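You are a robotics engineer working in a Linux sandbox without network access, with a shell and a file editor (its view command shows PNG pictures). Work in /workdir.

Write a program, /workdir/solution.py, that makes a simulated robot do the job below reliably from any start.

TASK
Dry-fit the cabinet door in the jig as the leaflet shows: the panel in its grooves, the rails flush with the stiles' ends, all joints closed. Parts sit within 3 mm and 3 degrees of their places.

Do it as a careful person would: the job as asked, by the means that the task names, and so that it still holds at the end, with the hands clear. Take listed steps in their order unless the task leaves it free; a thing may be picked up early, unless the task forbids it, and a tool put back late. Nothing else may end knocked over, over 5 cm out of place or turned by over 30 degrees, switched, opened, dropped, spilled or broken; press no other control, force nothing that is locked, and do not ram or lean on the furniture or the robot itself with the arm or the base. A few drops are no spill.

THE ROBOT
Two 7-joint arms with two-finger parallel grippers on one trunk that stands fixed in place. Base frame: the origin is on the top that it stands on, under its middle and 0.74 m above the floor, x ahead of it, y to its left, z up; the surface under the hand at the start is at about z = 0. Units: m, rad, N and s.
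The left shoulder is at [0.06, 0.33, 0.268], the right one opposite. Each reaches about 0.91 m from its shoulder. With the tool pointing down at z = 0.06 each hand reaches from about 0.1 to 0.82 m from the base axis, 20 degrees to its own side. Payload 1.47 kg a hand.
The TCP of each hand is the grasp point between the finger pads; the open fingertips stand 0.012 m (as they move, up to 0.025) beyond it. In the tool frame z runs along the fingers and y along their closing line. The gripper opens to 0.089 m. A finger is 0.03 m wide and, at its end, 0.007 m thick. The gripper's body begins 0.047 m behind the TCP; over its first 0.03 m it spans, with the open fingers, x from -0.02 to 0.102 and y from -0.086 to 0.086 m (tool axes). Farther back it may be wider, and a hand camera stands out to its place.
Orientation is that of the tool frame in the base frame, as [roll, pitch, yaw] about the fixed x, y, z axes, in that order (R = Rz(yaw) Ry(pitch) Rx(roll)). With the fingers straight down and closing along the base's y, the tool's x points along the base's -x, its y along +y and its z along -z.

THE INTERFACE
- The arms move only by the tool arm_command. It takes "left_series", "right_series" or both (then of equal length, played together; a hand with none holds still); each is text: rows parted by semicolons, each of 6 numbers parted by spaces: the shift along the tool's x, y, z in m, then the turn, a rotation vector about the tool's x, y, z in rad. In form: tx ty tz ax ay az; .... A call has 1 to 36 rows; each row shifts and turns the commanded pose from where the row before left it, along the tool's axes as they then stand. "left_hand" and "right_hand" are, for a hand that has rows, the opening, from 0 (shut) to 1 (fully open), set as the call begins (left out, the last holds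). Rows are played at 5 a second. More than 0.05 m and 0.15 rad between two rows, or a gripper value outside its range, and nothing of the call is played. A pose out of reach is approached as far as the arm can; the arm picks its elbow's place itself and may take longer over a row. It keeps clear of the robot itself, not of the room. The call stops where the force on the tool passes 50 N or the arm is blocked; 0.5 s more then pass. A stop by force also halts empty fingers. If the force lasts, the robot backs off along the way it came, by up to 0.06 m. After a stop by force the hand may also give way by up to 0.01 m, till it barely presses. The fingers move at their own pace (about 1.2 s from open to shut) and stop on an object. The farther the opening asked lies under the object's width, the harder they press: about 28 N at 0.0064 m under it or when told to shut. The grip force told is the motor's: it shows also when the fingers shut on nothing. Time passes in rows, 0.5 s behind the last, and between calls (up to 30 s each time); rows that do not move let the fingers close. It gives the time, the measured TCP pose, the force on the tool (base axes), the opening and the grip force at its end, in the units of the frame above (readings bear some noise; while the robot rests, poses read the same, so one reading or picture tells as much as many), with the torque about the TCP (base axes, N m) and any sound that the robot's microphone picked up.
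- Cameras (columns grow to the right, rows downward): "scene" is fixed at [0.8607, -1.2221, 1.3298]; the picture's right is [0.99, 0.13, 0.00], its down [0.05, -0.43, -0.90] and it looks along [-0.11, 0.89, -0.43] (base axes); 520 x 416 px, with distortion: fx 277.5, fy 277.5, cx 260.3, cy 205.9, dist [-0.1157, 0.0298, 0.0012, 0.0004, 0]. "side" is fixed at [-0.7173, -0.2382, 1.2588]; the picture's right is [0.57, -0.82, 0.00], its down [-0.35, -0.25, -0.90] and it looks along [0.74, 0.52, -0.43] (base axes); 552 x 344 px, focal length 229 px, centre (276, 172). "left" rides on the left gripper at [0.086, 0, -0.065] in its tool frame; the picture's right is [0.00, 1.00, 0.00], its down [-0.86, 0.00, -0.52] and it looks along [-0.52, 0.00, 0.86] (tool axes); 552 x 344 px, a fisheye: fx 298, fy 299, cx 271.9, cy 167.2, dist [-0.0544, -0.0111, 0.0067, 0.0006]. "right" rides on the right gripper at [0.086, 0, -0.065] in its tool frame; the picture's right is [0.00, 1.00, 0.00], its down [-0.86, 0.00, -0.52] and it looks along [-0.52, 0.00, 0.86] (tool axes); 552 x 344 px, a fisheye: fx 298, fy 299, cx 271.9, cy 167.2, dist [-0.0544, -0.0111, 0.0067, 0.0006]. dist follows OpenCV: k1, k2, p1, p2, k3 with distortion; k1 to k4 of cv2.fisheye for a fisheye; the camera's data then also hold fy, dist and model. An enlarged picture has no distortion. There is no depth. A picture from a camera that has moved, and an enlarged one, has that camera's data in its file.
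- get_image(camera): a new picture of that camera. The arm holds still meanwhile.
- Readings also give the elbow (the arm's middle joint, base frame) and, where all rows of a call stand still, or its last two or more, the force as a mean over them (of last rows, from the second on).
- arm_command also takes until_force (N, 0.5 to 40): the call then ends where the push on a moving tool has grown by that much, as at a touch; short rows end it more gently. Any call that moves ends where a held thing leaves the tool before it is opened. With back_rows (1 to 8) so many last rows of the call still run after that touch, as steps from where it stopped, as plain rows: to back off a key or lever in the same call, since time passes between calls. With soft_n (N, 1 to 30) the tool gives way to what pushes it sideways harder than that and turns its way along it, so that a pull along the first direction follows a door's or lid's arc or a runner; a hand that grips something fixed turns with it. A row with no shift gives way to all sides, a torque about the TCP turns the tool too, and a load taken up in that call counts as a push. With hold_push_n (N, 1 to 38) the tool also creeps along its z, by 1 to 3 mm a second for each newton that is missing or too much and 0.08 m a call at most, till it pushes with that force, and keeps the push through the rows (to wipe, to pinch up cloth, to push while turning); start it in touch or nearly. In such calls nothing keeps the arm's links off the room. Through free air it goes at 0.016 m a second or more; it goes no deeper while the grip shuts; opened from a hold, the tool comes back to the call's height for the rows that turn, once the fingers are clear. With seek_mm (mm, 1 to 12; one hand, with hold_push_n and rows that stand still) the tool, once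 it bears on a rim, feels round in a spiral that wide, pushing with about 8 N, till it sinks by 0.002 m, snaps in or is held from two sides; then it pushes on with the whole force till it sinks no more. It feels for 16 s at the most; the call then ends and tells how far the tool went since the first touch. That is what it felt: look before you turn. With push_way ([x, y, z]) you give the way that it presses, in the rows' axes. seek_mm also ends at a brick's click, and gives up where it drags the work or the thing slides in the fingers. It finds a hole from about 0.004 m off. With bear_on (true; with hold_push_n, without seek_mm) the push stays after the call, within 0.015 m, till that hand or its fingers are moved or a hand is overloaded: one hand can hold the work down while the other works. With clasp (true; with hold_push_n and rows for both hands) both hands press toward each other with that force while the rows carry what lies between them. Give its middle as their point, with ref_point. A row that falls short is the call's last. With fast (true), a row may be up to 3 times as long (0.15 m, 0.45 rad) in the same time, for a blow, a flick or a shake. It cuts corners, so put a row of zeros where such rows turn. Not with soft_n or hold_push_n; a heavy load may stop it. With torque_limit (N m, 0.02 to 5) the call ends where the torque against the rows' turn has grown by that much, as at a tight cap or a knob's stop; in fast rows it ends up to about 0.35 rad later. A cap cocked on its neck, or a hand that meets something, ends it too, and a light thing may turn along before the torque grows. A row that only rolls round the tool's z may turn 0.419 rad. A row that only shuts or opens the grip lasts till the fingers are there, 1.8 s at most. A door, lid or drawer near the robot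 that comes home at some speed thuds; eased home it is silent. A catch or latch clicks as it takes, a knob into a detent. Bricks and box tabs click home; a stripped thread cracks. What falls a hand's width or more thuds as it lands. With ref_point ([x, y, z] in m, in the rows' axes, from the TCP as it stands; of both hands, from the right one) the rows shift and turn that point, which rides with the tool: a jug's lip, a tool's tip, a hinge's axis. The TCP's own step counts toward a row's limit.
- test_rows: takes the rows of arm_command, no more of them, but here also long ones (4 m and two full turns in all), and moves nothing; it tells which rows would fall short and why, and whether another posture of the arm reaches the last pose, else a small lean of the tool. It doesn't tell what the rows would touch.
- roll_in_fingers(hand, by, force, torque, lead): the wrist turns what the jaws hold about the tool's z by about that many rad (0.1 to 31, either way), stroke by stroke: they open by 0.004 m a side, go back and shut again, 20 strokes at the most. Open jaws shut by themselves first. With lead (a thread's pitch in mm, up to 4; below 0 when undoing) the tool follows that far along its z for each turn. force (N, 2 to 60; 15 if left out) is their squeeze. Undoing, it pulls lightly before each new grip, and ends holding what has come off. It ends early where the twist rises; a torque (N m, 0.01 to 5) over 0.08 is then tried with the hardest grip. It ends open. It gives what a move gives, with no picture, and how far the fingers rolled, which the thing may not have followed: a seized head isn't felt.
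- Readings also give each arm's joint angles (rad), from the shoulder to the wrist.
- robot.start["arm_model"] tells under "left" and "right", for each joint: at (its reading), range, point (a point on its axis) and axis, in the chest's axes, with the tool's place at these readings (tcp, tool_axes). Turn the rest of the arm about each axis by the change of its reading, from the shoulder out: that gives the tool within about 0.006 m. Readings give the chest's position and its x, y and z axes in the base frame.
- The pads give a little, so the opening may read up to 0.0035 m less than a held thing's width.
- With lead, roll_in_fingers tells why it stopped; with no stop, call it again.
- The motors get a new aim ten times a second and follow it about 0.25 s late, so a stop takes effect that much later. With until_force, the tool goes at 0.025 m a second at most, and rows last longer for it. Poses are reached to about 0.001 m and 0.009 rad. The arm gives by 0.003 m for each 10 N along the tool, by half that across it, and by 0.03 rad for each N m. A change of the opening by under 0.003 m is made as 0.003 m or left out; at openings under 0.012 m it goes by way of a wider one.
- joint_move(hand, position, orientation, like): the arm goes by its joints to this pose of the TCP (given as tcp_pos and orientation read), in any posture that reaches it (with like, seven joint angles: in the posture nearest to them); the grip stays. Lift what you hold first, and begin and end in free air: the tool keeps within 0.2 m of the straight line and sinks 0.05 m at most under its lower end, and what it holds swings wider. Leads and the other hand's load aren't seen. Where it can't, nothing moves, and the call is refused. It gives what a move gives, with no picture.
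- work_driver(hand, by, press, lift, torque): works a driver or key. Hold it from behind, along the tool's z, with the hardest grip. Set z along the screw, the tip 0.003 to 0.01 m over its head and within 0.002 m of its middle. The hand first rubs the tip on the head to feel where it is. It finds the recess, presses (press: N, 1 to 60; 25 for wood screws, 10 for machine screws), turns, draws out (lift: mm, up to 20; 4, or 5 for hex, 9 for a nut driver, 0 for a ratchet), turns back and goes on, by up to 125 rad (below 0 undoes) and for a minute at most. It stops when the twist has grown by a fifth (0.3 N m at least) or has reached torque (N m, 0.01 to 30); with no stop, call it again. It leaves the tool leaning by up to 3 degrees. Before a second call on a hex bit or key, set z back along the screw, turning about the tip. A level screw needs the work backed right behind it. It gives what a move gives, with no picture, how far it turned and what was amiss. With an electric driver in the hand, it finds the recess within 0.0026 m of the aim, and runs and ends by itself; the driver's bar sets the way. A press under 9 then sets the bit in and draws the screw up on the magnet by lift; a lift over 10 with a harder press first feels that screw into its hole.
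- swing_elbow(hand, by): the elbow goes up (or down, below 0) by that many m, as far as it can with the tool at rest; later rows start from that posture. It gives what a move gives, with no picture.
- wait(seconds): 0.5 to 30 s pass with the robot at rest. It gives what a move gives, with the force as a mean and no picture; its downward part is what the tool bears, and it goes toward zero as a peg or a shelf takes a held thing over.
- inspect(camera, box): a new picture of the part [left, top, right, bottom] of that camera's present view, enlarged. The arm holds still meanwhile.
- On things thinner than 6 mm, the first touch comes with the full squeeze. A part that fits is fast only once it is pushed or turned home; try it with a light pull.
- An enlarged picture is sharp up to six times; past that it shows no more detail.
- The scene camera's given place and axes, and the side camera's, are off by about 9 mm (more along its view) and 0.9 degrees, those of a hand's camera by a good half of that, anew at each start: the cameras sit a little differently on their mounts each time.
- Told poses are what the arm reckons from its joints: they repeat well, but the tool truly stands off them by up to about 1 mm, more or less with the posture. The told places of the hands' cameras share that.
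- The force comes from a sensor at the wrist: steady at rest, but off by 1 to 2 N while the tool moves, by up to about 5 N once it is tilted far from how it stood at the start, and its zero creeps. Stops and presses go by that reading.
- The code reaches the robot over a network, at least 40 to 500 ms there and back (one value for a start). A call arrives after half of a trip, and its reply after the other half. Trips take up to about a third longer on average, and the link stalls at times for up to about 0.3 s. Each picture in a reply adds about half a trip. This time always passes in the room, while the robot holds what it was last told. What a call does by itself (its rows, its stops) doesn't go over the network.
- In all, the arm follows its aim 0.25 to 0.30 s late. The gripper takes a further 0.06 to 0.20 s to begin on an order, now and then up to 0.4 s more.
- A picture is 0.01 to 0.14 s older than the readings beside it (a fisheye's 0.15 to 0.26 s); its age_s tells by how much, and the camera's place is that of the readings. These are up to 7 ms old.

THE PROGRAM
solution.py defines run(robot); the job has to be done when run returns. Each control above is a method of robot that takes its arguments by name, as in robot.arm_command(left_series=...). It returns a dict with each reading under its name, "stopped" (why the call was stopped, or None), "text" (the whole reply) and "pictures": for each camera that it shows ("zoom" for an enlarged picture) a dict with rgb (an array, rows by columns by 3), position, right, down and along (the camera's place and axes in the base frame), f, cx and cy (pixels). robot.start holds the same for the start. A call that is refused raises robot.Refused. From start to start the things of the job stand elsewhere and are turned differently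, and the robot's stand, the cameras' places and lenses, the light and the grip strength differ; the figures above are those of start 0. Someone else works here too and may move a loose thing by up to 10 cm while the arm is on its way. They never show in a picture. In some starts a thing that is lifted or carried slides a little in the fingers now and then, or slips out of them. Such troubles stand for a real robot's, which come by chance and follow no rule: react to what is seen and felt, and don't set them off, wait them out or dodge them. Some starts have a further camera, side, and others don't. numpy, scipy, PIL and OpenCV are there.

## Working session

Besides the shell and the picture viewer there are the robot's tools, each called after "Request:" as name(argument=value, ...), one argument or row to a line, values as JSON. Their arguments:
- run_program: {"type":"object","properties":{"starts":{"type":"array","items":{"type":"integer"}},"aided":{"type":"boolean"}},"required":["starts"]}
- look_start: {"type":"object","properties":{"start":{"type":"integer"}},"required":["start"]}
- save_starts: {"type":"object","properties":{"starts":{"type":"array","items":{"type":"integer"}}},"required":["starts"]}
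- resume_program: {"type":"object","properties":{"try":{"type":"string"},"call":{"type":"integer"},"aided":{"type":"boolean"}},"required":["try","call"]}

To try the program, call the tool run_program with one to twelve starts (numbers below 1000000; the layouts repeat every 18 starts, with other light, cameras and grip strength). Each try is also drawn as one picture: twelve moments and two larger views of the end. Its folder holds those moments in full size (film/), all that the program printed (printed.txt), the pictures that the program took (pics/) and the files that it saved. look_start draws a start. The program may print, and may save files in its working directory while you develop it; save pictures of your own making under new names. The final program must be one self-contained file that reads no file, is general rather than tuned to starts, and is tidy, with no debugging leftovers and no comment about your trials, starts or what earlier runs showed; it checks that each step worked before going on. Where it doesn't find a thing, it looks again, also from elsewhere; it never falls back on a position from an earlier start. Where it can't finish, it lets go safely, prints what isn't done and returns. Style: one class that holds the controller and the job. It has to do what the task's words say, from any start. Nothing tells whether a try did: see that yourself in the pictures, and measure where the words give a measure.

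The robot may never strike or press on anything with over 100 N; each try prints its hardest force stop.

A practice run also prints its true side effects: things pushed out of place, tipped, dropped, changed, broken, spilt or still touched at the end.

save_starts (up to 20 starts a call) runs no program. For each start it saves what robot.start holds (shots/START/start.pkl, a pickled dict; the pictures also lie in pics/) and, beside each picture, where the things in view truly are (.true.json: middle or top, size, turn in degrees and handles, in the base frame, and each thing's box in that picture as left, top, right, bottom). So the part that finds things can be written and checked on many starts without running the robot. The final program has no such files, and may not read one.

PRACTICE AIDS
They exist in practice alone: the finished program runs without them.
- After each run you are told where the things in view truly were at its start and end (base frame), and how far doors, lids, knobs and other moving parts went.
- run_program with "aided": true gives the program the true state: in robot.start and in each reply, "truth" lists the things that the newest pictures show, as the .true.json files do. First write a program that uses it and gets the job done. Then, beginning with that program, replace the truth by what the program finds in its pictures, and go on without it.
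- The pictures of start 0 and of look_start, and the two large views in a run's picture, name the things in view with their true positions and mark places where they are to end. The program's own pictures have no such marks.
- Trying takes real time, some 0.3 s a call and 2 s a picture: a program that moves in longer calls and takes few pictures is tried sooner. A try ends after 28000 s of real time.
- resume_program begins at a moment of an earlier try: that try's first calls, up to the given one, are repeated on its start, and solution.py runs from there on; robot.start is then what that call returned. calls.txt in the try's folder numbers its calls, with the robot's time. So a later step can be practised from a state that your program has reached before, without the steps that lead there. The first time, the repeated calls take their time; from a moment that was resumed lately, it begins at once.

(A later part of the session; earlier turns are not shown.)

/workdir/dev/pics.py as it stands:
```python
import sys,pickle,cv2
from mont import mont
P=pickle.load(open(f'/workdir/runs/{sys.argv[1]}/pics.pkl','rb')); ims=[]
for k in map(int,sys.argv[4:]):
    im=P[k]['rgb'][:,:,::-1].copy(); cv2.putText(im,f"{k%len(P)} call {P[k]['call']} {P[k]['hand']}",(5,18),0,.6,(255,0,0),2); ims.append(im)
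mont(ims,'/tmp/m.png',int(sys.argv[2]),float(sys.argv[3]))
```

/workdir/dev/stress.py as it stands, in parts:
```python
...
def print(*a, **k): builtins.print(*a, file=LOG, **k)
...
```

View /workdir/runs/045_start322/film.png

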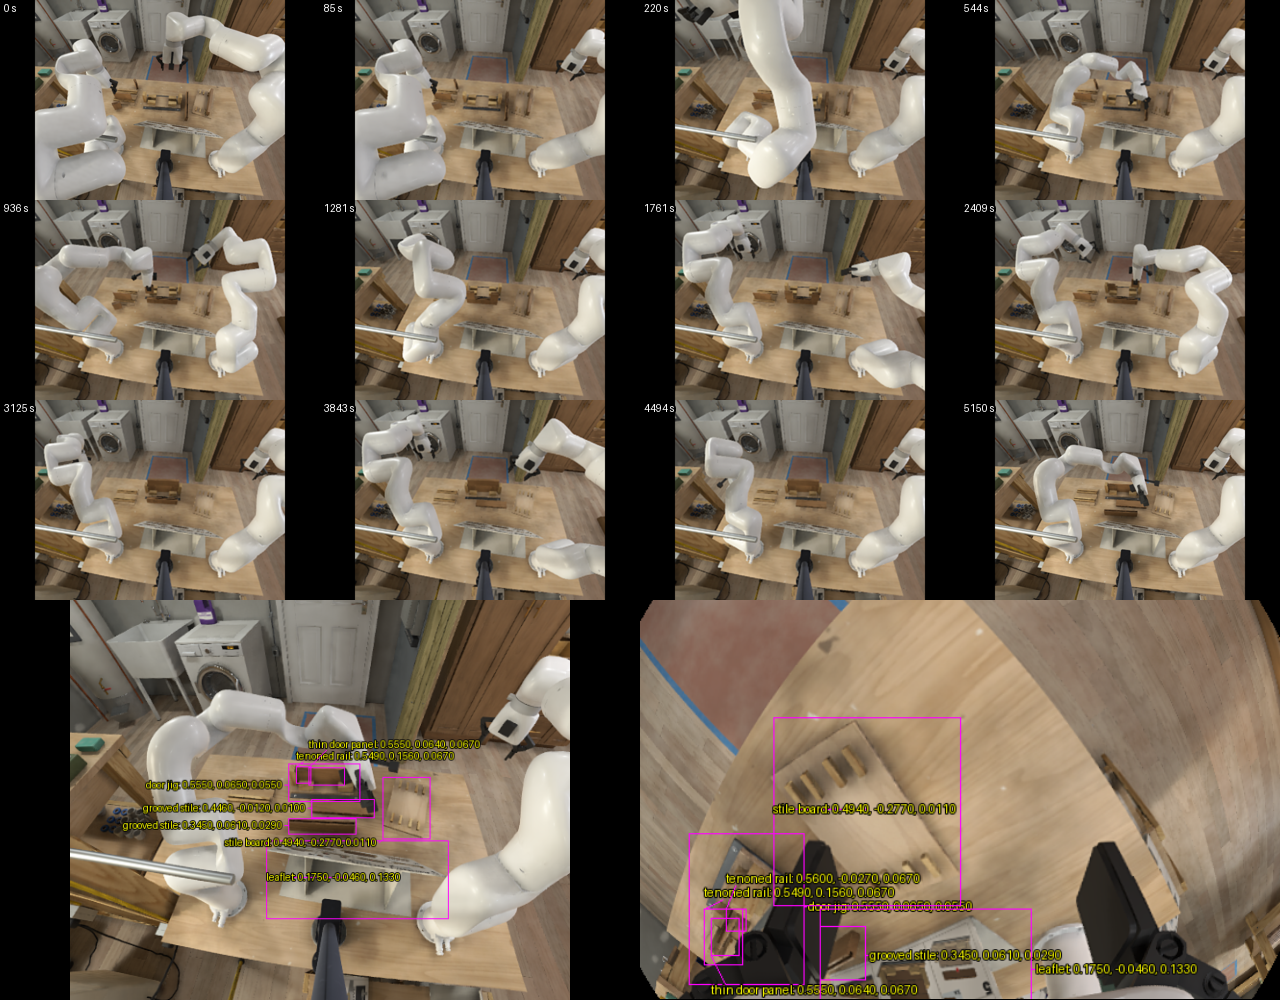

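```bash
cd /workdir && cat src/70_job.py src/80_run.py
```

```text
    # ------------------------------------------------------------------ getting ready

    def park(self, hand):
        """Take a hand up and out to its own side."""
        arm = self.arms[hand]
        if arm.rest is None or self.gaps(hand, arm.rest).min() < 0.03 or not self.allowed(hand, arm.rest[None])[0]:
            places = self.places([0.47, 0.55, 0.63], [1.5 * arm.foot[1]], np.arange(-3, 3, 0.6))
            options = [self.posture_for(hand, place @ frame([0, 0, 0.29], self.DOWN)) for place in places]
            options = [(cost + abs(posture[6]), posture) for posture, cost in options if posture is not None]
            if not options:
                raise RuntimeError(f'the {hand} arm has no room to wait')
            arm.rest = min(options, key=lambda option: option[0])[1]
        if length(arm.rest - self.joints(hand)) > 0.2:
            self.travel(hand, arm.rest)

    def calibrate(self, hand, guess=None):
        """See the jig from all round, which also shows how the camera sits on its mount. Returns the jig's pose."""
        mount, jig, fits = self.arms[hand].mount, Record(shape=self.jig.shape), []
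        side, middle = 1 if hand == 'left' else -1, (0.49, 0.03) if guess is None else guess[:2, 3]
        views = self.views_of(hand, [*middle, 0.03], upright=True, offsets=[
            (-0.14, 0, 0.39), (0.01, -0.12 * side, 0.37), (0.17, 0.03 * side, 0.36), (0.01, 0.23 * side, 0.35)])
        guess = self.find_steel_plate(views) if guess is None else guess
        for shift, first in itertools.product((0, 0.02, -0.02), (0, 5)):
            jig.pose, mount.pose = guess @ frame([shift, 0, 0]), np.eye(4)
            self.adjust([jig], views, [(jig, self.ON_BENCH), (mount, self.ON_MOUNT)],
                        (20, 16, 16, 12, 12, 8, 8, 8, 6, 6, 4, 4, 3, 2, 2)[first:])
            fits.append((self.support(jig, views, self.fitted), jig.pose, mount.pose))
        quality, pose, mount.pose = max(fits, key=lambda fit: fit[0])
        print('calibrate', hand, round(quality, 2), motion(pose)[[0, 1, 5]])  #D
        if quality < 0.55:
            raise RuntimeError(f'the {hand} camera does not show the jig')
        self.bench_views = views
        return pose

    def find_jig(self):
        self.jig.pose = self.calibrate('right')

    def find_leaflet(self):
        views = self.views_of('right', [0.19, 0, 0.14], [(0.33, -0.35, 0.33), (0.45, -0.1, 0.33)])
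        places = self.places(np.arange(0.12, 0.27, 0.006), np.arange(-0.13, 0.13, 0.008), np.arange(1.25, 1.9, 0.03))
        self.find(self.leaflet, views, places, [self.jig])
        self.bench_views = self.bench_views[:4] + views

    def find_wall(self):
        views = self.views_of('right', [0, 0.38, 0.47], [(0.42, -0.36, 0.19), (0.3, -0.5, 0.15)])
        views += self.views_of('right', [0.58, -0.42, 0], [(-0.1, 0.1, 0.45)], half_angle=0.57)
        places = self.places(np.arange(-0.08, 0.08, 0.008), np.arange(0.38, 0.68, 0.008), np.arange(-0.1, 0.1, 0.012))
        self.find(self.wall, self.bench_views + views, places, [self.jig, self.leaflet])

    def find(self, thing, views, places, others):
        seen = Record(shape=thing.shape, pose=None)
        quality = self.search(seen, views, places, self.ON_BENCH, others)
        print('find', thing.name, round(quality, 2), motion(seen.pose)[[0, 1, 5]])  #D
        if quality < 0.4:
            raise RuntimeError(f'the pictures do not show the {thing.name}')
        thing.pose = seen.pose

    def slide_leaflet(self, goal):
        """Take the leaflet by its top edge and carry it just over the bench to another place."""
        def way_to(tool):
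            return [frame([0.03, 0, 0.09]) @ tool, frame([-0.006, 0, 0.04]) @ tool, tool]

        start, options = self.leaflet.pose, []
        self.leaflet.pose = min(start, goal, key=lambda pose: pose[1, 3])
        for along, lean, roll in itertools.product((0, 0.03, -0.03), (0, 0.3, -0.3), (0, np.pi)):
            grasp = self.SHEET @ frame([along, 0.001, 0.287], [0, np.pi + lean, 0]) @ frame(turn=[0, 0, roll])
            posture, cost = self.posture_for('right', *way_to(start @ grasp), *way_to(goal @ grasp)[::-1])
            options.append((cost + 30 * abs(along), posture, grasp))
        self.leaflet.pose, (cost, posture, grasp) = start, min(options, key=lambda option: option[0])
        if cost == np.inf:
            raise RuntimeError('the right hand cannot move the leaflet')
        self.travel('right', posture)
        self.grip('right', 0.06)
        if not self.feel('right', way_to(start @ grasp)):
            self.grip('right', 0)
            up = frame([0, 0, 0.004])
            self.feel('right', [up @ start @ grasp, up @ goal @ grasp, goal @ grasp], force=10)
            self.grip('right', 0.06)
        self.leaflet.pose = self.tool('right') @ inverse(grasp)
        self.play('right', way_to(self.tool('right'))[::-1], 0.015)
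        self.grip('right', 0.089)
        self.persist(self.find_leaflet)

    def bring_leaflet(self, goal):
        for tolerance in (0.004, 0.01, 0.015, 0.03):
            if length(moved(self.leaflet.pose - goal, self.leaflet.shape.corners)).max() < tolerance:
                return self.park('right')
            if tolerance < 0.03:
                self.slide_leaflet(goal)
        raise RuntimeError('the leaflet does not come along')

    # Postures that sketch the left arm's way: round the stud, between the rod's tip and the mast, up, and forward.
    WAY_OUT = np.array([[0.15, -0.95, -1.1, 1.55, -0.75, 1.75, 1.6], [-0.25, -0.82, -0.8, 1.3, -0.9, 1.8, 1.1],
                        [-0.8, -1.05, -0.2, 1.65, -1.1, 2.05, 0.8], [-0.85, -1.2, 0, 1.7, -0.2, 2.15, 0.85],
                        [-0.9, -1.15, 0.2, 1.78, -0.05, 1.5, 0.85], [-1.45, -1.3, 0.5, 1.72, -0.25, 1.4, 0.8],
                        [-1.78, -1.1, 0.8, 1.6, -0.25, 1.2, 0.5], [-1.75, -0.3, 0.9, 1.48, -0.05, 1.1, 0.25],
                        [-1.2, 0.45, 1.3, 1.48, 0.2, 1.15, 0.1], [-0.6, 0.75, 0.95, 1.35, 0.45, 1.35, 0],
                        [0.2, 0.55, 0.1, 1.2, 0.1, 1.45, 0]])

    def way_out(self):
        """Join the sketched way where that is easiest, and fit it to the room as measured."""
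        now = self.joints('left')
        room = [self.gaps('left', self.spaced([now, posture], 0.1)).min() for posture in self.WAY_OUT]
        rest = self.WAY_OUT[np.argmax(np.minimum(room, 0) + 1e-4 * np.arange(len(room))):]
        return self.ease('left', np.vstack([self.explore('left', now, rest[0]), rest[1:]]), 80)

    def place_aside(self):
        """The nearest place for the leaflet that is clear of the left arm's way out, the right arm's foot and the jig."""
        def cost(move):
            foot = self.box([-0.21, -0.097, 0], [0.21, 0.097, 0.01], home @ move)
            lacks = [0.006 - (self.distance(self.sheet(home @ move), middles[:, 0]) - radii[0]).min(),
                     0.077 - self.distance(foot, self.arms['right'].foot),
                     0.008 - self.distance(foot, moved(self.jig.pose, self.jig.shape.corners)).min()]
            return 100 * np.maximum(lacks, 0).sum() + np.abs(motion(move)) @ [1, 3, 0, 0, 0, 1]

        home, self.leaflet.pose = self.leaflet.pose, self.leaflet.pose @ frame([-0.1, 0, 0])
        middles, radii = self.body('left', self.way_out())
        self.leaflet.pose = home
        moves = self.places(-np.arange(0, 0.14, 0.01), -np.arange(0, 0.04, 0.01), (0, 0.04, 0.08, 0.12))
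        return home @ min(moves, key=cost)

    def free_left_arm(self):
        """Bring the left elbow out from behind the rod. Its shoulder sweeps wide, so the leaflet may have to make way."""
        self.persist(self.find_wall)
        if self.joints('left')[1] < 0.05:
            self.park('right')
            self.bring_leaflet(self.place_aside())
            self.follow('left', self.way_out())

    def get_ready(self):
        self.persist(self.find_jig)
        self.persist(self.find_leaflet)
        home = self.leaflet.pose
        self.persist(self.free_left_arm)
        aside, self.leaflet.pose = self.leaflet.pose, home
        self.park('left')
        self.leaflet.pose = aside
        self.bring_leaflet(home)
        self.persist(self.calibrate, 'left', self.jig.pose)

    # ------------------------------------------------------------------ the job

    def persist(self, step, *arguments):
        """Take a step, three times at most."""
        for tries_left in (2, 1, 0):
            try:
                return step(*arguments)
            except self.troubles as trouble:
                if not tries_left:
                    raise
                print(f'Setback: {trouble}.')
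                self.relooks += 1

    def lay_out_seats(self):
        for seat in self.seats:
            seat.pose = self.jig.pose @ seat.in_jig
            self.note_door(seat, seat.part)

    def fill(self, seat):
        """Bring a part into a seat, for choice the one that stands most nearly as it is needed."""
        parts = [part for part in self.loose if part.kind is seat.kind]
        for part in sorted(parts, key=lambda part: -(seat.pose @ part.kind.alike @ inverse(part.pose))[:, 2, 2].max()):
            self.examine(part)
            if self.apart(part, seat.pose)[0] < 0.0025:
                self.forget(part)
                return self.note_door(seat, part)
            giver, taker, meeting = self.choose_holds(part, seat)
            print(self.robot.n, seat.name, giver and show(giver, part.pose), meeting and show(taker, taker.goal))  #D
            if giver:
                self.fetch(part, giver, taker, meeting)
                return self.set_in(seat, taker)
        if not any(self.rescue(part) for part in parts):
            self.loose = []
            raise RuntimeError(f'no {seat.kind.name} can be grasped')
        return self.clear_hands()

    def clear_hands(self):
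        """Both hands up, empty and open."""
        hands = [hand for hand, arm in self.arms.items() if arm.rest is not None]
        for hand in sorted(hands, key=lambda hand: self.arms[hand].load is not None):
            self.rise(hand)
            if self.arms[hand].load:
                self.put_down(hand)
            self.grip(hand, 0.089)
            self.park(hand)

    def assemble(self):
        """Fill the seats in their order, and take stock again after each setback."""
        setbacks, upset = 0, False
        for _ in range(45):
            try:
                if upset:
                    self.clear_hands()
                if self.fitted and upset or len(self.fitted) == len(self.seats):
                    self.check_door()
                upset, empty = False, [seat for seat in self.seats if not seat.part]
                if not empty:
                    return
                self.find_missing_parts()
                self.fill(empty[0])
            except self.troubles as trouble:
                print(self.robot.n, end=' ')  #D
                print(f'Setback: {trouble}.')
                setbacks, upset, self.relooks = setbacks + 1, True, self.relooks + 1
                if setbacks > 8:  #D
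                    raise  #D
                if setbacks > 15:
                    raise

    def tidy_up(self):
        self.clear_hands()
        try:
            self.put_board_back()
        except self.troubles:
            self.clear_hands()
            raise

    def run(self):
        try:
            self.get_ready()
            self.lay_out_seats()
            self.assemble()
        except self.troubles as trouble:
            print(f'Giving up: {trouble}.')
        try:
            self.persist(self.tidy_up)
        except self.troubles as trouble:
            print(f'Not tidied up: {trouble}.')
        missing = [seat.name for seat in self.seats if not seat.part]
        print(f'Not fitted: {", ".join(missing)}.' if missing else 'The door is dry-fitted.')
```

```bash
cd /workdir && dev/py dev/pics.py 045_start322 3 0.75 14 21 25 28 30 31 34 35 89 2>&1 | tail -3; cat src/60_handle.py
```

```text
    # ------------------------------------------------------------------ handling parts

    def check_grips(self):
        for hand, arm in self.arms.items():
            if arm.load and self.state[hand + '_grip_width'] < arm.load.grasp.width - 0.005:
                name, arm.load, self.last_seen = arm.load.kind.name, None, self.tool(hand)[:2, 3]
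                raise RuntimeError(f'the {name} slipped out of the {hand} hand')

    def grip(self, hand, opening):
        """Set the fingers and wait for them."""
        self.play(hand, [self.tool(hand)], opening=opening)

    def feel(self, hand, poses, step=0.005, force=8):
        """Move slowly and stop at a touch. Returns whether there was one."""
        return bool(self.play(hand, poses, step, until_force=force))

    def clearance(self, hand, poses):
        """The least room that the arm has on rows from its present posture through these poses."""
        postures = self.predict(hand, self.joints(hand), self.line([self.tool(hand), *poses]))
        return -np.inf if postures is None else self.gaps(hand, postures, low=True).min()

    def need_room(self, hand, poses):
        if self.clearance(hand, poses) < 0.006:
            raise RuntimeError(f'the {hand} arm has no room to work')

    def force(self, hand):
        self.state = self.at_rest = self.robot.wait(seconds=0.5)
        return np.array(self.state[hand + '_contact_force'])

    @staticmethod
    def slips(part):
        """The poses to which a part may have slid or swung between the fingers that hold it."""
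        pivot, shifts = frame(part.grasp.touch, part.grasp.pose[:3, :3]), np.linspace(-0.024, 0.024, 13)
        moves = np.tile([frame(turn=[0, angle, 0]) for angle in np.linspace(-0.6, 0.6, 31)], (13, 13, 1, 1, 1))
        moves[..., 0, 3], moves[..., 2, 3] = shifts[:, None, None], shifts[:, None]
        return part.pose @ pivot @ moves.reshape(-1, 4, 4) @ inverse(pivot)

    def sight(self, hand, part):
        """Correct a part's pose by what the hand that is to take it sees."""
        views, others = [self.picture(hand, part.pose[:3, 3], 0.55)], self.things(part)
        before = part.pose  #D
        if self.arms[self.OTHER[hand]].load is part:
            self.search(part, views, self.slips(part), self.LOOSE / 2, others)
        else:
            self.adjust([part], views, [(part, self.AT_HAND)], (8, 6, 4, 3, 2, 2), others)
        print('   sight', hand, round(self.support(part, views, others), 2), mm(inverse(before) @ part.pose))  #D
        if self.support(part, views, others) < 0.45:
            raise RuntimeError(f'the {part.kind.name} is no longer where it was')

    def take(self, part, hold, posture):
        """Go to a part, looking at it on the way, and close the fingers on it."""
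        def way_in():
            self.sight(hand, part)
            way = [part.pose @ grasp.pose @ frame([0, 0, -back]) for back in (0.06, 0)]
            self.need_room(hand, way)
            return way

        hand, grasp = hold.hand, hold.grasp
        self.travel(hand, posture)
        came = [self.tool(hand)]
        try:
            if self.feel(hand, way_in()[:1]):
                raise RuntimeError(f'something is in the way to the {part.kind.name}')
            came.append(self.tool(hand))
            before, tool = way_in()
            self.grip(hand, hold.openings[0])
            part.tare = self.force(hand)
            self.feel(hand, [before, tool], 0.003, 6)
            if length(self.tool(hand)[:3, 3] - tool[:3, 3]) > 0.005:
                raise RuntimeError(f'the fingers do not get round the {part.kind.name}')
            self.grip(hand, 0)
            print('   gripped', self.state[hand + '_grip_width'], self.state[hand + '_contact_force'], mm(inverse(tool) @ self.tool(hand)))  #D
            if not -0.0045 < self.state[hand + '_grip_width'] - grasp.width < 0.003:
                self.grip(hand, hold.openings[0])
                raise RuntimeError(f'the fingers missed the {part.kind.name}')
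        except RuntimeError:
            self.feel(hand, came[::-1], force=20)
            raise
        finally:
            self.forget(part)
        part.grasp, part.in_hand, part.doubt, self.arms[hand].load = grasp, inverse(grasp.pose), 0, part

    def release(self, hand, opening, back):
        """Let go of what a hand holds and draw the fingers off it."""
        self.arms[hand].load = None
        self.grip(hand, opening)
        self.play(hand, [self.tool(hand) @ frame([0, 0, -back])], 0.008)

    def rise(self, hand):
        """Go up till the hand and its load are over the work. An empty hand goes aslant where its elbow needs that."""
        for _ in range(3):
            middles, radii = self.body(hand, self.joints(hand))
            lifts = np.arange(0, 0.25, 0.005)
            room = np.min([self.distance(box, middles[0, 6] + lifts[:, None, None] * [0, 0, 1]) - radii[6]
                           for box in self.work_space()], (0, 2))
            lift, now = lifts[np.argmax(room > 0.025)], self.hand(hand)
            straight, *aslant = ([frame([0, 0, min(lift, 0.04)]) @ now.pose, frame([out, 0, lift]) @ now.pose]
                                 for out in ((0,) if self.arms[hand].load else (0, 0.04, 0.08, 0.12, -0.05)))
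            ways = [straight] + [way for way in aslant
                                 if self.room_between(now.shape, self.line(way), self.things()) > 0.01]
            if not lift or not self.feel(hand, max(ways, key=lambda way: min(self.clearance(hand, way), 0.015)), force=15):
                return
        raise RuntimeError(f'the {hand} hand is caught')

    def lift(self, hold):
        """Lift the part just gripped, upright so that it does not jam in a slot, and feel that nothing hangs on it."""
        hand, part = hold.hand, self.arms[hold.hand].load
        tool = self.righting(part, part.pose) @ self.tool(hand)
        caught = self.feel(hand, [frame([0, 0, 0.001]) @ tool, frame([0, 0, 0.025]) @ tool], force=12)
        weight = (part.tare - self.force(hand))[2]
        print('   weight', part.kind.name, round(weight, 2), caught)  #D
        if caught or weight > 0.9 + 7500 * part.kind.size.prod():
            self.feel(hand, [tool])
            self.release(hand, hold.openings[0], 0.05)
            raise RuntimeError(f'something holds on to the {part.kind.name}')
        self.rise(hand)

    def fetch(self, part, giver, taker, meeting):
        """Pick a part up and, where it needs another grasp, hand it over."""
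        self.park(self.OTHER[giver.hand])
        self.take(part, giver, giver.postures[0])
        part.home = part.pose
        self.lift(giver)
        if meeting:
            self.travel(giver.hand, meeting[0])
            part.pose = self.tool(giver.hand) @ part.in_hand
            self.take(part, taker, meeting[1])
            self.release(giver.hand, giver.openings[0], 0.11)
            self.grip(giver.hand, 0.089)
            self.park(giver.hand)

    def inland(self, points):
        """How far points are from the bench's edges."""
        x, y, _ = moved(inverse(self.wall.pose), points).T
        return np.min([0.702 - x, y + 1.08, 0.143 - y], 0)

    def open_places(self, part, pose):
        """The part's pose shifted to rest on free pieces of the bench, the roomiest and nearest first."""
        spots = self.places(np.arange(0.31, 0.62, 0.02), np.arange(-0.5, 0.66, 0.02), [0])[:, :3, 3]
        shifts = spots[self.inland(spots) > 0.09] - [*pose[:2, 3], moved(pose, part.shape.corners)[:, 2].min()]
        taken = np.vstack([moved(thing.pose, thing.shape.points * scale)[:, :2]
                           for thing in self.things(part) for scale in (1, 0.5)])
        room = np.array([cdist((moved(pose, part.shape.filling) + shift)[:, :2], taken).min() for shift in shifts])
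        order = np.argsort(0.15 * length(shifts) - np.minimum(room, 0.06))
        return [frame(shift) @ pose for shift in shifts[order[room[order] > 0.028]]]

    def resting_places(self, part):
        """Where a held part may be set down: where it came from, or squarely under the fingers on the free bench."""
        yield part.home
        axis = np.abs(part.in_hand[2, :3]).argmax()
        upright = Rotation.align_vectors([0, 0, -1], part.pose[:3, axis] * part.in_hand[2, axis])[0].as_matrix()
        for yaw in (0, 1, -1, 2, -2, 3):
            pose = frame(part.pose[:3, 3], [0, 0, yaw]) @ frame(turn=upright @ part.pose[:3, :3])
            yield from self.open_places(part, pose)[:120:4]

    def put_down(self, hand):
        """Set a held part down and let go of it; for want of a better place, right under the hand."""
        part = self.arms[hand].load
        part.pose, grasp = self.tool(hand) @ part.in_hand, Record(pose=inverse(part.in_hand), width=part.grasp.width)
        for pose in self.resting_places(part):
            crowding, opening = self.crowding(grasp, pose, [self.bench, *self.things()])
            posture, cost = self.posture_for(hand, *self.way_down(part, pose, grasp))
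            if crowding + cost < np.inf:
                self.travel(hand, posture)
                break
        else:
            pose, opening = frame([0, 0, -part.pose[2, 3]]) @ part.pose, grasp.width + 0.016
        self.feel(hand, [frame([0, 0, -0.01]) @ pose @ grasp.pose], 0.003, 5)
        self.last_seen = pose[:2, 3]
        self.release(hand, opening, 0.05)
        self.rise(hand)

    # ------------------------------------------------------------------ parts that no hand can grasp

    @staticmethod
    def apart(part, pose):
        """How far a part's corners have to go at most to reach a pose, and the like pose for which that is least."""
        poses = pose @ part.kind.alike
        spans = length(moved(poses - part.pose, part.shape.corners)).max(1)
        return spans.min(), poses[spans.argmin()]

    def strokes(self, part, tools, opening, cost):
        """How either hand can come down, go through these tool poses and rise, touching nothing but the part."""
        high = frame([0, 0, self.door_height + 0.045 - tools[0][2, 3]])
        tools = [high @ tools[0], *tools, frame([0, 0, 0.08]) @ tools[-1]]
        if self.room_between(self.hand_shape(opening), self.line(tools), self.things(part)) < 0.003:
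            return []
        found = [(hand, *self.posture_for(hand, *tools, other=self.arms[self.OTHER[hand]].rest)) for hand in self.arms]
        return [Record(hand=hand, posture=posture, cost=cost + effort, opening=opening, tools=tools[1:-1])
                for hand, posture, effort in found if posture is not None]

    def touch_down(self, part, stroke):
        """Begin a stroke: come down till the fingers touch. Returns the force that the hand felt in the air."""
        hand, tool = stroke.hand, stroke.tools[0]
        self.park(self.OTHER[hand])
        self.travel(hand, stroke.posture)
        if part is not self.boards['left']:
            self.forget(part)
            self.sight(hand, part)
        self.need_room(hand, stroke.tools)
        self.grip(hand, stroke.opening)
        tare = self.force(hand)
        if not self.feel(hand, [frame([0, 0, 0.006]) @ tool], force=5):
            self.feel(hand, [frame([0, 0, -0.01]) @ tool], 0.001, 3)
        print('   touch', hand, mm(inverse(tool) @ self.tool(hand)), self.force(hand) - tare)  #D
        if self.tool(hand)[2, 3] > tool[2, 3] + 0.004:
            raise RuntimeError(f'something is in the way to the {part.kind.name}')
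        return tare

    def fingertips(self, face, size):
        """Tool poses, with opening and cost, that set both fingertips on a face of this length and width."""
        for lean, bearing in itertools.product((0.1, -0.1, 0.45, -0.45, 0.8, -0.8), np.arange(8) * np.pi / 4):
            tips = frame(turn=[0, 0, bearing]) @ frame(turn=[0, np.pi + lean, 0])
            opening = np.clip((size / (np.abs(tips[:2, 1]) + 1e-9)).min() - 0.025, 0, 0.08)
            yield face @ tips @ frame([0.015 * np.sign(tips[2, 0]), 0, -self.fingertip(opening)]), opening, 8 * abs(lean)

    def slides_freely(self, part, way):
        """Whether a part gets through these poses with nothing more in its way than at the first."""
        least = min(self.room_between(part.shape, way[0], self.things(part)), 0) - 0.002
        return self.room_between(part.shape, frame([0, 0, 0.002]) @ self.line(way, 0.012), self.things(part)) > least

    def first_stroke(self, part, ways, contacts):
        """The easiest stroke along the first of these lists of poses that is free for the part and for a hand on it."""
        for way in ways:
            way = np.array([part.pose, *way])
            if self.slides_freely(part, way):
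                strokes = (stroke for tool, opening, cost in contacts(way)
                           for stroke in self.strokes(part, way @ inverse(way[0]) @ tool, opening, cost))
                stroke = min(itertools.islice(strokes, 8), key=lambda stroke: stroke.cost, default=None)
                if stroke:
                    print('   drag', stroke.hand, part.kind.name, part.pose[:3, 3].round(3), 'to', way[-1][:2, 3].round(3), round(motion(way[-1] @ inverse(part.pose))[5], 2), len(way), stroke.tools[0][:3, 2].round(1), round(stroke.opening, 3), round(stroke.cost))  #D
                    return Record(goal=way[-1], **vars(stroke))
        return None

    def presses(self, part):
        """How a hand can set its fingertips on a part's upper face: in the middle, or else beside it."""
        axis = np.abs(part.pose[2, :3]).argmax()
        up, side = np.eye(3)[axis] * np.sign(part.pose[2, axis]), np.eye(3)[axis - 1]
        face = part.pose @ frame(up * part.kind.size / 2, np.c_[side, np.cross(up, side), up])
        size, presses = part.kind.size[[axis - 1, axis - 2]], []
        for spot in 0.22 * size * [(0, 0), (1, 0), (-1, 0), (0, 1), (0, -1)]:
            for tool, opening, cost in self.fingertips(face @ frame([*spot, 0]), size - 2 * np.abs(spot)):
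                if (self.room_between(self.hand_shape(opening), tool, [part]) > -0.001
                        and self.strokes(part, [tool], opening, cost)):
                    presses.append((tool, opening, cost + 200 * length(spot)))
            if len(presses) > 2:
                break
        return presses

    def pressing_stroke(self, part, ways):
        presses = self.presses(part)
        return presses and self.first_stroke(part, ways, lambda way: presses)

    def drag(self, part, stroke):
        """Draw a part along under the fingertips. Returns whether there was a stroke for that."""
        if stroke:
            hand, first, push = stroke.hand, stroke.tools[0], 9 if np.abs(part.pose[2, :3]).max() > 0.9988 else 5
            self.touch_down(part, stroke)
            self.play(hand, frame((self.tool(hand) - first)[:3, 3]) @ np.array([first] * 3 + stroke.tools), 0.006,
                      hold_push_n=push, push_way=(-first[2, :3]).tolist())
            print('   dragged', self.state['stopped'], self.state[hand + '_contact_force'], self.state[hand + '_torque'], mm(inverse(stroke.tools[-1]) @ self.tool(hand)))  #D
< truncated lines 263-401 >
...ance * unit(part.pose[:3, 0] * hold.grasp.touch[0] * [1, 1, 0]))
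            goal, tool = move @ part.pose, part.pose @ hold.grasp.pose
            if (self.inland(goal[None, :3, 3]) > 0.08 and self.slides_freely(part, [part.pose, goal])
                    and self.holds(part, [goal], things, False)):
                for stroke in self.strokes(part, [tool, move @ tool], hold.openings[0], 0):
                    if stroke.hand == hold.hand:
                        print('   drag out', show(hold, part.pose), goal[:3, 3])  #D
                        self.park(self.OTHER[hold.hand])
                        self.take(part, hold, stroke.posture)
                        self.feel(hold.hand, [frame([0, 0, 0.002]), frame([0, 0, 0.002]) @ move] @ self.tool(hold.hand))
                        self.release(hold.hand, hold.openings[0], 0.05)
                        return True
        return False

    def rescue(self, part):
        """Take a part one step toward where it can be grasped. Returns whether there was such a step."""
        def straight_to(goals):
            return ([frame((goal - flat)[:3, 3] * [1, 1, 0]) @ part.pose] for goal in goals)

        axis = np.abs(part.pose[2, :3]).argmax()
        level = Rotation.align_vectors([0, 0, 1], part.pose[:3, axis] * part.pose[2, axis])[0].as_matrix()
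        flat = frame([*part.pose[:2, 3], part.kind.size[axis] / 2], level @ part.pose[:3, :3])
        if abs(part.pose[2, axis]) > 0.9988 and part.pose[2, 3] < flat[2, 3] + 0.005:
            part.pose = flat
        goals = [pose for pose in self.open_places(part, flat) if 0.04 < length((pose - flat)[:2, 3]) < 0.3]
        if part.kind is not self.panel:
            good = (pose for pose in goals[:45:3] if self.holds(part, [pose], [self.bench, *self.things(part)], False))
            ways = straight_to(itertools.chain(good, goals[self.relooks % 5:100:5]))
            return part.kind is self.stile and self.pull_clear(part) or self.drag(part, self.pressing_stroke(part, ways))
        goals.sort(key=lambda goal: length((goal - flat)[:3, 3]) + 0.7 * length((goal - self.jig.pose)[:3, 3])
                   + 3 * max(0.4 - goal[0, 3], 0))
        lies_flat = part.pose is flat
        if lies_flat and self.stand_up(part):
            return True
        route = self.route(part, flat) if lies_flat else []
        if route and self.drag(part, self.pressing_stroke(part, [route[:end] for end in range(len(route), 0, -1)])):
            return True
        if (self.boards['left'].home is None or lies_flat and not route) and self.make_room(part, flat):
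            return True
        return (not lies_flat and self.nudge(part, straight_to(goals))
                or self.drag(part, self.pressing_stroke(part, straight_to(goals))))

    def berths(self, part):
        """Where the panel can lie with a long edge against the jig's side. At that edge y points up and z away."""
        berths = []
        for yaw, along in itertools.product((0, np.pi), np.linspace(-0.1, 0.1, 11)):
            edge = self.jig.pose @ frame(turn=[0, 0, yaw]) @ frame([along, -0.07, 0.003], [np.pi / 2, 0, 0])
            pose = edge @ frame([0, 0, self.SPAN / 2])
            if (self.inland(moved(edge, np.array([[0, 0, self.SPAN]])))[0] > 0.02
                    and self.room_between(part.shape, frame(0.008 * edge[:3, 2]) @ pose, self.things(part)) > 0.003):
                berths.append(Record(edge=edge, pose=pose, away=self.apart(part, pose)[0]))
        return berths

    def pivots(self, part, berth, run_up):
        """The strokes by which the fingers' sides shove the panel home into a berth and raise it like a ladder."""
        span = self.SPAN
        tips = [(-0.003, span + run_up), (-0.003, span), (0.7 * span, 0.7 * span), (span - 0.02, 0.005)]
        strokes = []
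        for side in (1, -1):
            tool = (frame(turn=[np.pi / 2 - 0.04, 0, 0])
                    @ frame([0, 0.015, -self.fingertip(0.056)], [0, 0, side * np.pi / 2]))
            strokes += self.strokes(part, [berth.edge @ frame([0, *tip]) @ tool for tip in tips], 0.056, 0)
        return strokes

    def stand_up(self, part):
        """Raise a flat panel onto its edge, if it lies in a berth. Returns whether it does."""
        options = [(stroke.cost + 200 * berth.away, berth, stroke) for berth in self.berths(part) if berth.away < 0.05
                   for stroke in self.pivots(part, berth, berth.away + 0.01)]
        if not options:
            return False
        _, berth, stroke = min(options, key=lambda option: option[0])
        hand, up, out = stroke.hand, berth.edge[:3, 1], berth.edge[:3, 2]
        print('   stand up', hand, berth.pose[:3, 3], round(berth.away, 3), out, stroke.tools[0][:3, 0], round(stroke.cost))  #D
        tare = self.touch_down(part, stroke)
        to_go = [1, berth.away + 0.01]
        while to_go[-1] < to_go[-2] - 0.001:
            self.play(hand, [frame(0.002 * (up + out)) @ self.tool(hand)])
            self.feel(hand, [frame(-(to_go[-1] + 0.008) * out) @ self.tool(hand)], 0.001, 3)
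            self.feel(hand, [frame(-0.005 * up) @ self.tool(hand)], 0.0005, 3)
            to_go.append((self.tool(hand) - stroke.tools[1])[:3, 3] @ out)
        print('   shoves', np.round(to_go, 4))  #D
        if abs(to_go[-1]) > 0.005:
            raise RuntimeError('the panel does not come flush with the jig')
        end = frame((stroke.tools[-1] - stroke.tools[1])[:3, 3]) @ self.tool(hand)
        t0 = self.tool(hand)  #D
        print('   home', mm(inverse(stroke.tools[1]) @ t0))  #D
        angles = 0, 0, 0.03, *np.linspace(0.1, np.arccos(0.0035 / self.SPAN), 13)
        rays = [np.cos(angle) * out + np.sin(angle) * up for angle in angles]
        for ray, next_ray in zip(rays, rays[1:]):
            push = (self.force(hand) - tare) @ ray
            print('   arc', round(push, 1), np.round((self.state[hand + '_contact_force'] - tare) @ berth.edge[:3, :3], 1), np.round(1000 * ((self.tool(hand) - t0)[:3, 3] @ berth.edge[:3, :3] + [0, 0, self.SPAN]), 1), self.picture(hand, self.tool(hand)[:3, 3] - [0, 0, 0.03], 0.4) and '')  #D
            if push < 1 and ray[2] > 0.6:
                # The panel's end has slid up from the fingertips and now leans on the fingers' sides.
                if not self.feel(hand, [frame(0.012 * out) @ end], 0.002, 5):
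                    self.feel(hand, [end], 0.0007, 5)
                self.play(hand, [frame(0.008 * out) @ self.tool(hand)], 0.003)
                break
            give = np.clip((push - 5 - 3 * ray[2] ** 4) / 5000, -0.001, 0.001)
            self.play(hand, [frame(self.SPAN * (next_ray - ray) + give * next_ray) @ self.tool(hand)], 0.003)
        print('   end', self.force(hand) - tare, mm(inverse(end) @ self.tool(hand)), self.picture(hand, self.tool(hand)[:3, 3] - [0, 0, 0.03], 0.5) and '')  #D
        self.play(hand, [frame(0.008 * up), frame(0.004 * out + 0.06 * up)] @ self.tool(hand), 0.002)
        return True

    # ------------------------------------------------------------------ building the door

    def watch(self, hand):
        """Bring a camera to where it sees the door's face."""
        own_side = unit(np.array([0.25, 1 if hand == 'left' else -1, 0]))
        ways = [frame(turn=[0, 0, yaw])[:3, 0] for yaw in np.arange(24) * np.pi / 12]
        offsets = np.array([way * reach + [0, 0, height] for way in ways for reach, height in ((0.33, 0.19), (0.27, 0.25))])
        merits = np.abs(offsets @ self.change_of_view() @ self.jig.pose[:3, 1]) + 0.6 * offsets @ own_side
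        if not self.aim(hand, self.jig.pose[:3, 3] + [0, 0, 0.11], offsets[np.argsort(-merits)]):
            raise RuntimeError(f'the {hand} hand cannot get a view of the door')

    def door_views(self, working=None):
        """Pictures from both hands, tied to the jig. A working hand looks down past its fingers."""
        views = [self.picture(hand, (self.tool(hand) @ frame([0, 0, 0.08]))[:3, 3], 0.55) if hand == working
                 else self.picture(hand, self.jig.pose[:3, 3] + [0, 0, 0.11], 0.45)
                 for hand in sorted(self.arms, key=lambda hand: hand != working)]
        self.adjust([self.jig], views, [(view, self.IN_VIEW) for view in views], (10, 8, 6, 4, 3, 2, 2),
                    self.things(self.jig) + [arm.load for arm in self.arms.values() if arm.load])
        return views

    def gauge(self, hand):
        """Measure where the held part is, against the jig and in the fingers."""
        part = self.arms[hand].load
        part.pose = self.tool(hand) @ part.in_hand
        views = self.door_views(hand)
        tool = self.camera(views[0]) @ inverse(views[0].told @ views[0].arm.mount.pose) @ self.tool(hand)
        part.pose = tool @ part.in_hand
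        quality = self.search(part, views, self.slips(part), self.IN_GRIP, self.things())
        print('   gauge', round(quality, 2), [round(float(self.support(self.jig, [v], [part, *self.fitted])), 2) for v in views], 'slip', mm(inverse(tool @ part.in_hand) @ part.pose), end=' ')  #D
        if quality < 0.4:
            raise RuntimeError(f'the {part.kind.name} is not to be seen in the hand')
        part.in_hand = inverse(tool) @ part.pose
        for turn in part.kind.confused[1:2]:
            twin = Record(shape=part.shape, pose=part.pose @ turn)
            self.adjust([twin], views, [(twin, self.IN_GRIP)], (4, 3, 2, 2), self.things())
            part.doubt += self.evidence(twin, views, self.things()) - self.evidence(part, views, self.things())
            if part.doubt > 20:
                raise RuntimeError(f"the {part.kind.name}'s groove faces the wrong way")

    def line_up(self, hand, goal):
        """Move the held part till the pictures show it at the goal. Returns the tool's pose for that."""
        part = self.arms[hand].load
        for _ in range(5):
            self.gauge(hand)
            print('off', mm(inverse(goal) @ part.pose))  #D
            miss = length(moved(goal - part.pose, part.shape.corners)).max()
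            aim = goal @ inverse(part.pose) @ self.tool(hand)
            way = [frame([0, 0, max(part.pose[2, 3] - goal[2, 3], 0)]) @ aim, aim]
            self.need_room(hand, way)
            if self.feel(hand, way, 0.003, 6):
                self.play(hand, [frame([0, 0, 0.008]) @ self.tool(hand)], 0.003)
            elif miss < 0.003:
                return aim
        raise RuntimeError(f'the {part.kind.name} does not come into line')

    def lower(self, hand, seat, goal):
        """Lower the held part till it sits in its seat; where it lands on an edge, try beside that."""
        for x, y in ((0, 0), (0, 0), (0, 1), (0, -1), (1, 0), (-1, 0)):
            beside = frame(self.jig.pose[:3, :2] @ [x, y] * 0.0012) @ goal
            for height in seat.stages:
                tool = frame([0, 0, -height]) @ self.line_up(hand, frame([0, 0, height]) @ beside)
            for level in [*np.arange(0.004, height - 0.005, 0.025)[::-1], -0.005]:
                if self.feel(hand, [frame([0, 0, level]) @ tool], 0.0015, 8):
                    break
            print('   lower', x, y, mm(inverse(tool) @ self.tool(hand)), self.state[hand + '_contact_force'], self.state[hand + '_torque'], bool(self.state['stopped']))  #D
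            short = self.tool(hand)[2, 3] - tool[2, 3]
            if short > 0.0015:
                self.gauge(hand)
                short = moved(self.arms[hand].load.pose - goal, seat.kind.shape.corners)[:, 2].max() - 0.001
                print('short', round(short * 1000, 1))  #D
            if short <= 0.0015:
                return
            self.rise(hand)
            self.relooks += 1
            self.watch(self.OTHER[hand])
        raise RuntimeError(f'the {seat.name} does not go in')

    def set_in(self, seat, hold):
        """Carry the held part over its seat, line it up under the other hand's eye, lower it and let go."""
        hand, part = hold.hand, self.arms[hold.hand].load
        self.travel(hand, hold.postures[-1])
        self.watch(self.OTHER[hand])
        self.lower(hand, seat, hold.goal)
        self.note_door(seat, part)
        self.release(hand, hold.openings[-1], 0.045)
        self.rise(hand)
        self.grip(hand, 0.089)
        if self.misfits(self.door_views(hand), [seat]):
            self.check_door()

    def note_door(self, seat, part):
        """Note that a part sits in a seat, or none."""
        seat.part = part
        if part:
            part.pose = seat.pose
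        self.fitted = [seat.part for seat in self.seats if seat.part]
        self.door_height = max([0.11] + [moved(part.pose, part.shape.corners)[:, 2].max() for part in self.fitted])

    def misfits(self, views, seats):
        """Those of the seats whose part the pictures do not show in its place.

        Closed joints show no edge, so a part's height is judged by what rests on it, if anything does.
        """
        misfits = []
        for seat in seats:
            shape, others = Record(**vars(seat.kind.shape)), self.things(seat.part)
            for other in others:
                free = self.depth(other.shape, moved(inverse(other.pose) @ seat.pose, shape.points)) > 0.0008
                shape.points, shape.ways = shape.points[free], shape.ways[free]
            seen = Record(shape=shape, pose=seat.pose)
            covered = any(part.pose[2, 3] > seat.pose[2, 3] + 0.03 for part in self.fitted)
            leeway = self.IN_GRIP / 3 * (np.eye(6)[0] if covered else 1)
            self.adjust([seen], views, [(seen, leeway)], (6, 5, 4, 3, 2, 2), others)
            along, _, up = (moved(seen.pose - seat.pose, shape.corners) @ self.jig.pose[:3, :3]).T
            print('   check', seat.name, round(self.support(seen, views, others), 2), mm(inverse(seat.pose) @ seen.pose))  #D
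            if self.support(seen, views, others) < 0.35 or abs(along.mean()) > 0.0022 or up.max() > 0.003:
                misfits.append(seat)
        return misfits

    def check_door(self):
        """Look at the door from both sides. A part that two looks show off its seat has to be found and fitted anew."""
        framed = self.panel if self.seats[-1].part else None
        doubtful = [seat for seat in self.seats if seat.part and seat.kind is not framed]
        for _ in range(2):
            for hand in self.arms:
                self.park(hand)
            for hand in self.arms:
                self.watch(hand)
            views = self.door_views()
            if self.support(self.jig, views, self.things(self.jig)) < 0.55:
                self.find_jig()
                self.lay_out_seats()
                self.watch('right')
                views = self.door_views()
            doubtful = self.misfits(views, doubtful)
            if not doubtful:
                return
            self.relooks += 1
        for seat in doubtful:
            self.note_door(seat, None)
            self.last_seen = seat.pose[:2, 3]
```

View /tmp/m.png

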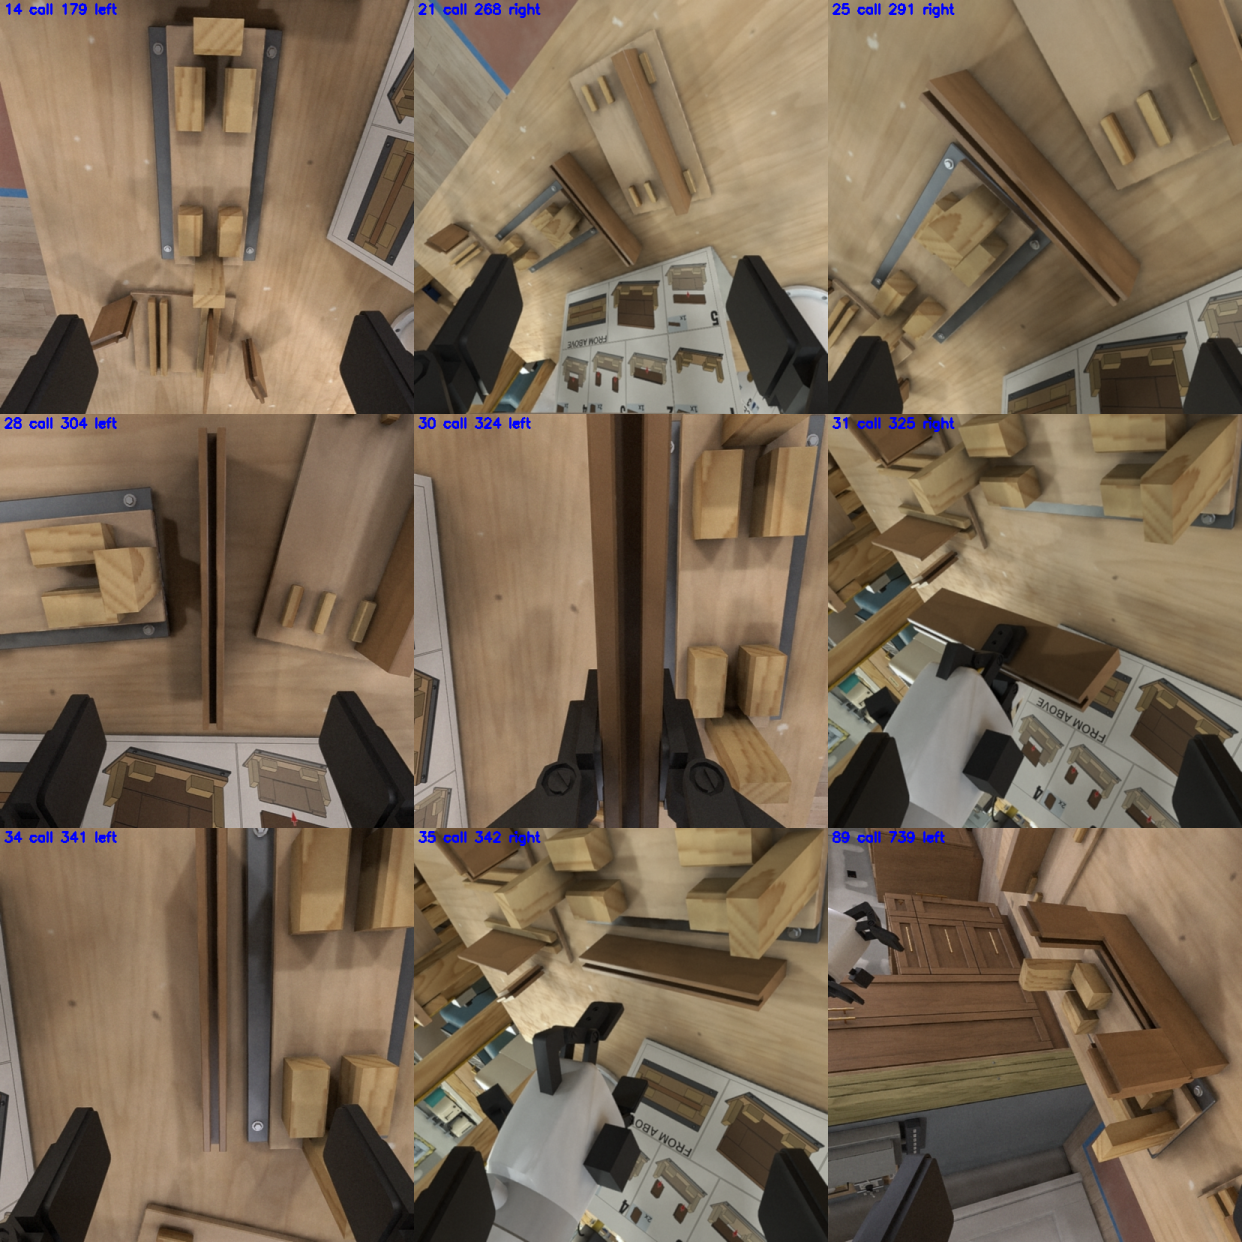

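```bash
cd /workdir
cat > /tmp/st.py <<'E'
import re,glob,collections,numpy as np
G=[];C=collections.defaultdict(list)
for f in sorted(glob.glob('runs/04[0135]_start*/log.txt')):
    t=open(f).read(); run=f.split('/')[1]
    if run=='045_start322': continue
    for m in re.finditer(r'gauge ([\d.]+) \[([\d.]+), ([\d.]+)\]',t): G.append((float(m[2]),float(m[3]),run))
    for m in re.finditer(r'check ([a-z ]+) ([\d.]+) (\[.*?\])',t): C[m[1]].append((float(m[2]),run,m[3]))
g=np.array([x[:2] for x in G]);print(len(g),np.percentile(g,[0,1,5,50],axis=0), 'max of two', np.percentile(g.max(1),[0,1,5,50]))
print(sorted(G,key=lambda x:x[0]+x[1])[:8])
for k,v in C.items():
    v.sort(); print(k,len(v),np.percentile([x[0] for x in v],[5,25,50]).round(2)); print('   ',[(a,b[2:3]+b[-3:],c) for a,b,c in v[:7]])
E
dev/py /tmp/st.py; sed -n 120,260p runs/045_start322/log.txt | grep -E 'check|Setback|calibr' | cut -c1-120
```

```text
683 [[0.     0.65  ]
 [0.4782 0.67  ]
 [0.67   0.72  ]
 [0.86   0.77  ]] max of two [0.71 0.75 0.78 0.86]
[(0.0, 0.82, '041_start202'), (0.0, 0.82, '041_start202'), (0.0, 0.83, '041_start219'), (0.21, 0.81, '045_start314'), (0.39, 0.8, '045_start314'), (0.39, 0.81, '045_start314'), (0.48, 0.79, '045_start314'), (0.47, 0.8, '045_start314')]
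bottom stile 164 [0.49 0.61 0.75]
    [(0.35, '3224', '[0.3 0.0 0.0|-0 0 -0]'), (0.41, '5316', '[-0.1 0.0 0.0|-0 0 0]'), (0.41, '5321', '[1.0 -0.0 0.0|0 -0 -0]'), (0.44, '5321', '[1.2 -0.0 0.0|0 -0 0]'), (0.46, '0208', '[-0.5 0.0 -0.0|-0 0 0]'), (0.47, '3230', '[0.4 0.0 0.0|-0 -0 0]'), (0.49, '0206', '[1.2 -0.0 0.0|0 0 0]')]
first rail 159 [0.67 0.72 0.76]
    [(0.26, '5319', '[-0.5 -0.0 0.8|0 5 0]'), (0.32, '5319', '[-0.5 -0.0 1.1|0 -8 0]'), (0.62, '0208', '[0.6 -0.1 0.0|0 -1 0]'), (0.63, '0204', '[0.3 0.0 0.0|-0 -0 0]'), (0.63, '5314', '[0.3 -0.1 0.1|0 -3 -0]'), (0.64, '5321', '[0.4 -0.0 0.0|0 0 -0]'), (0.65, '0208', '[0.6 -0.1 0.0|0 3 0]')]
second rail 148 [0.68 0.75 0.78]
    [(0.58, '1218', '[-0.1 0.0 -0.0|-0 -0 0]'), (0.64, '0208', '[1.0 0.0 0.1|-0 1 -0]'), (0.64, '5314', '[0.6 -0.0 0.0|0 2 -0]'), (0.65, '1218', '[-0.0 0.1 -0.5|-0 0 -0]'), (0.66, '3222', '[0.7 0.0 0.0|-0 0 0]'), (0.66, '3223', '[0.4 0.0 -0.3|-0 2 0]'), (0.66, '5314', '[-0.3 0.0 -0.6|0 -10 -0]')]
panel 51 [0.62 0.67 0.72]
    [(0.58, '0206', '[-0.1 -0.2 0.3|1 -1 -0]'), (0.6, '0209', '[-0.5 -0.1 0.4|0 -2 -0]'), (0.62, '1207', '[-0.3 -0.0 0.2|0 6 0]'), (0.62, '3225', '[-0.5 -0.0 0.2|0 -2 0]'), (0.62, '5312', '[-0.1 0.2 -0.2|-1 -2 0]'), (0.63, '1215', '[-0.1 -0.0 -0.3|0 -7 -0]'), (0.65, '1201', '[-0.1 0.0 -0.9|-0 2 -0]')]
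top stile 76 [0.74 0.82 0.84]
    [(0.68, '5314', '[0.1 -0.0 -0.4|0 2 -0]'), (0.71, '5314', '[0.5 -0.1 -0.1|-0 3 -0]'), (0.73, '1207', '[-0.3 -0.2 0.4|-0 -3 -0]'), (0.74, '1218', '[0.7 0.1 -0.2|0 -3 -0]'), (0.74, '5323', '[0.2 -0.2 -0.1|-0 4 -0]'), (0.78, '0209', '[0.3 -0.0 -0.6|0 2 -0]'), (0.78, '3229', '[-0.6 0.1 0.4|0 0 0]')]
<159><160>   check panel 0.39 [0.4 -0.0 0.1|0 7 0]
<170><171>   check top stile 0.31 [0.3 0.0 -0.4|0 5 -0]
<172><173>   check bottom stile 0.28 [0.3 0.0 -0.0|0 -0 0]
   check first rail 0.43 [0.4 0.0 -0.0|-0 0 0]
   check second rail 0.47 [-0.5 0.0 0.0|0 -0 -0]
   check top stile 0.25 [0.3 -0.0 -0.9|0 3 -0]
<174><175>   check bottom stile 0.29 [-0.3 0.0 -0.0|0 -0 0]
   check top stile 0.25 [0.9 0.0 -1.0|-0 4 -0]
1698 Setback: the stile is no longer where it was.
<242><243>   check first rail 0.3 [0.0 0.0 -1.6|-0 15 0]
   check second rail 0.31 [-0.2 0.0 -1.6|0 -17 -0]
   check panel 0.26 [-0.1 -0.0 -3.0|0 8 -0]
<244><245>   check first rail 0.29 [0.1 0.0 -1.0|-0 11 0]
   check second rail 0.29 [-0.1 0.0 -1.7|0 -16 -0]
   check panel 0.24 [0.0 -0.0 -2.8|0 3 -0]
2138 Setback: the bottom stile does not go in.
```

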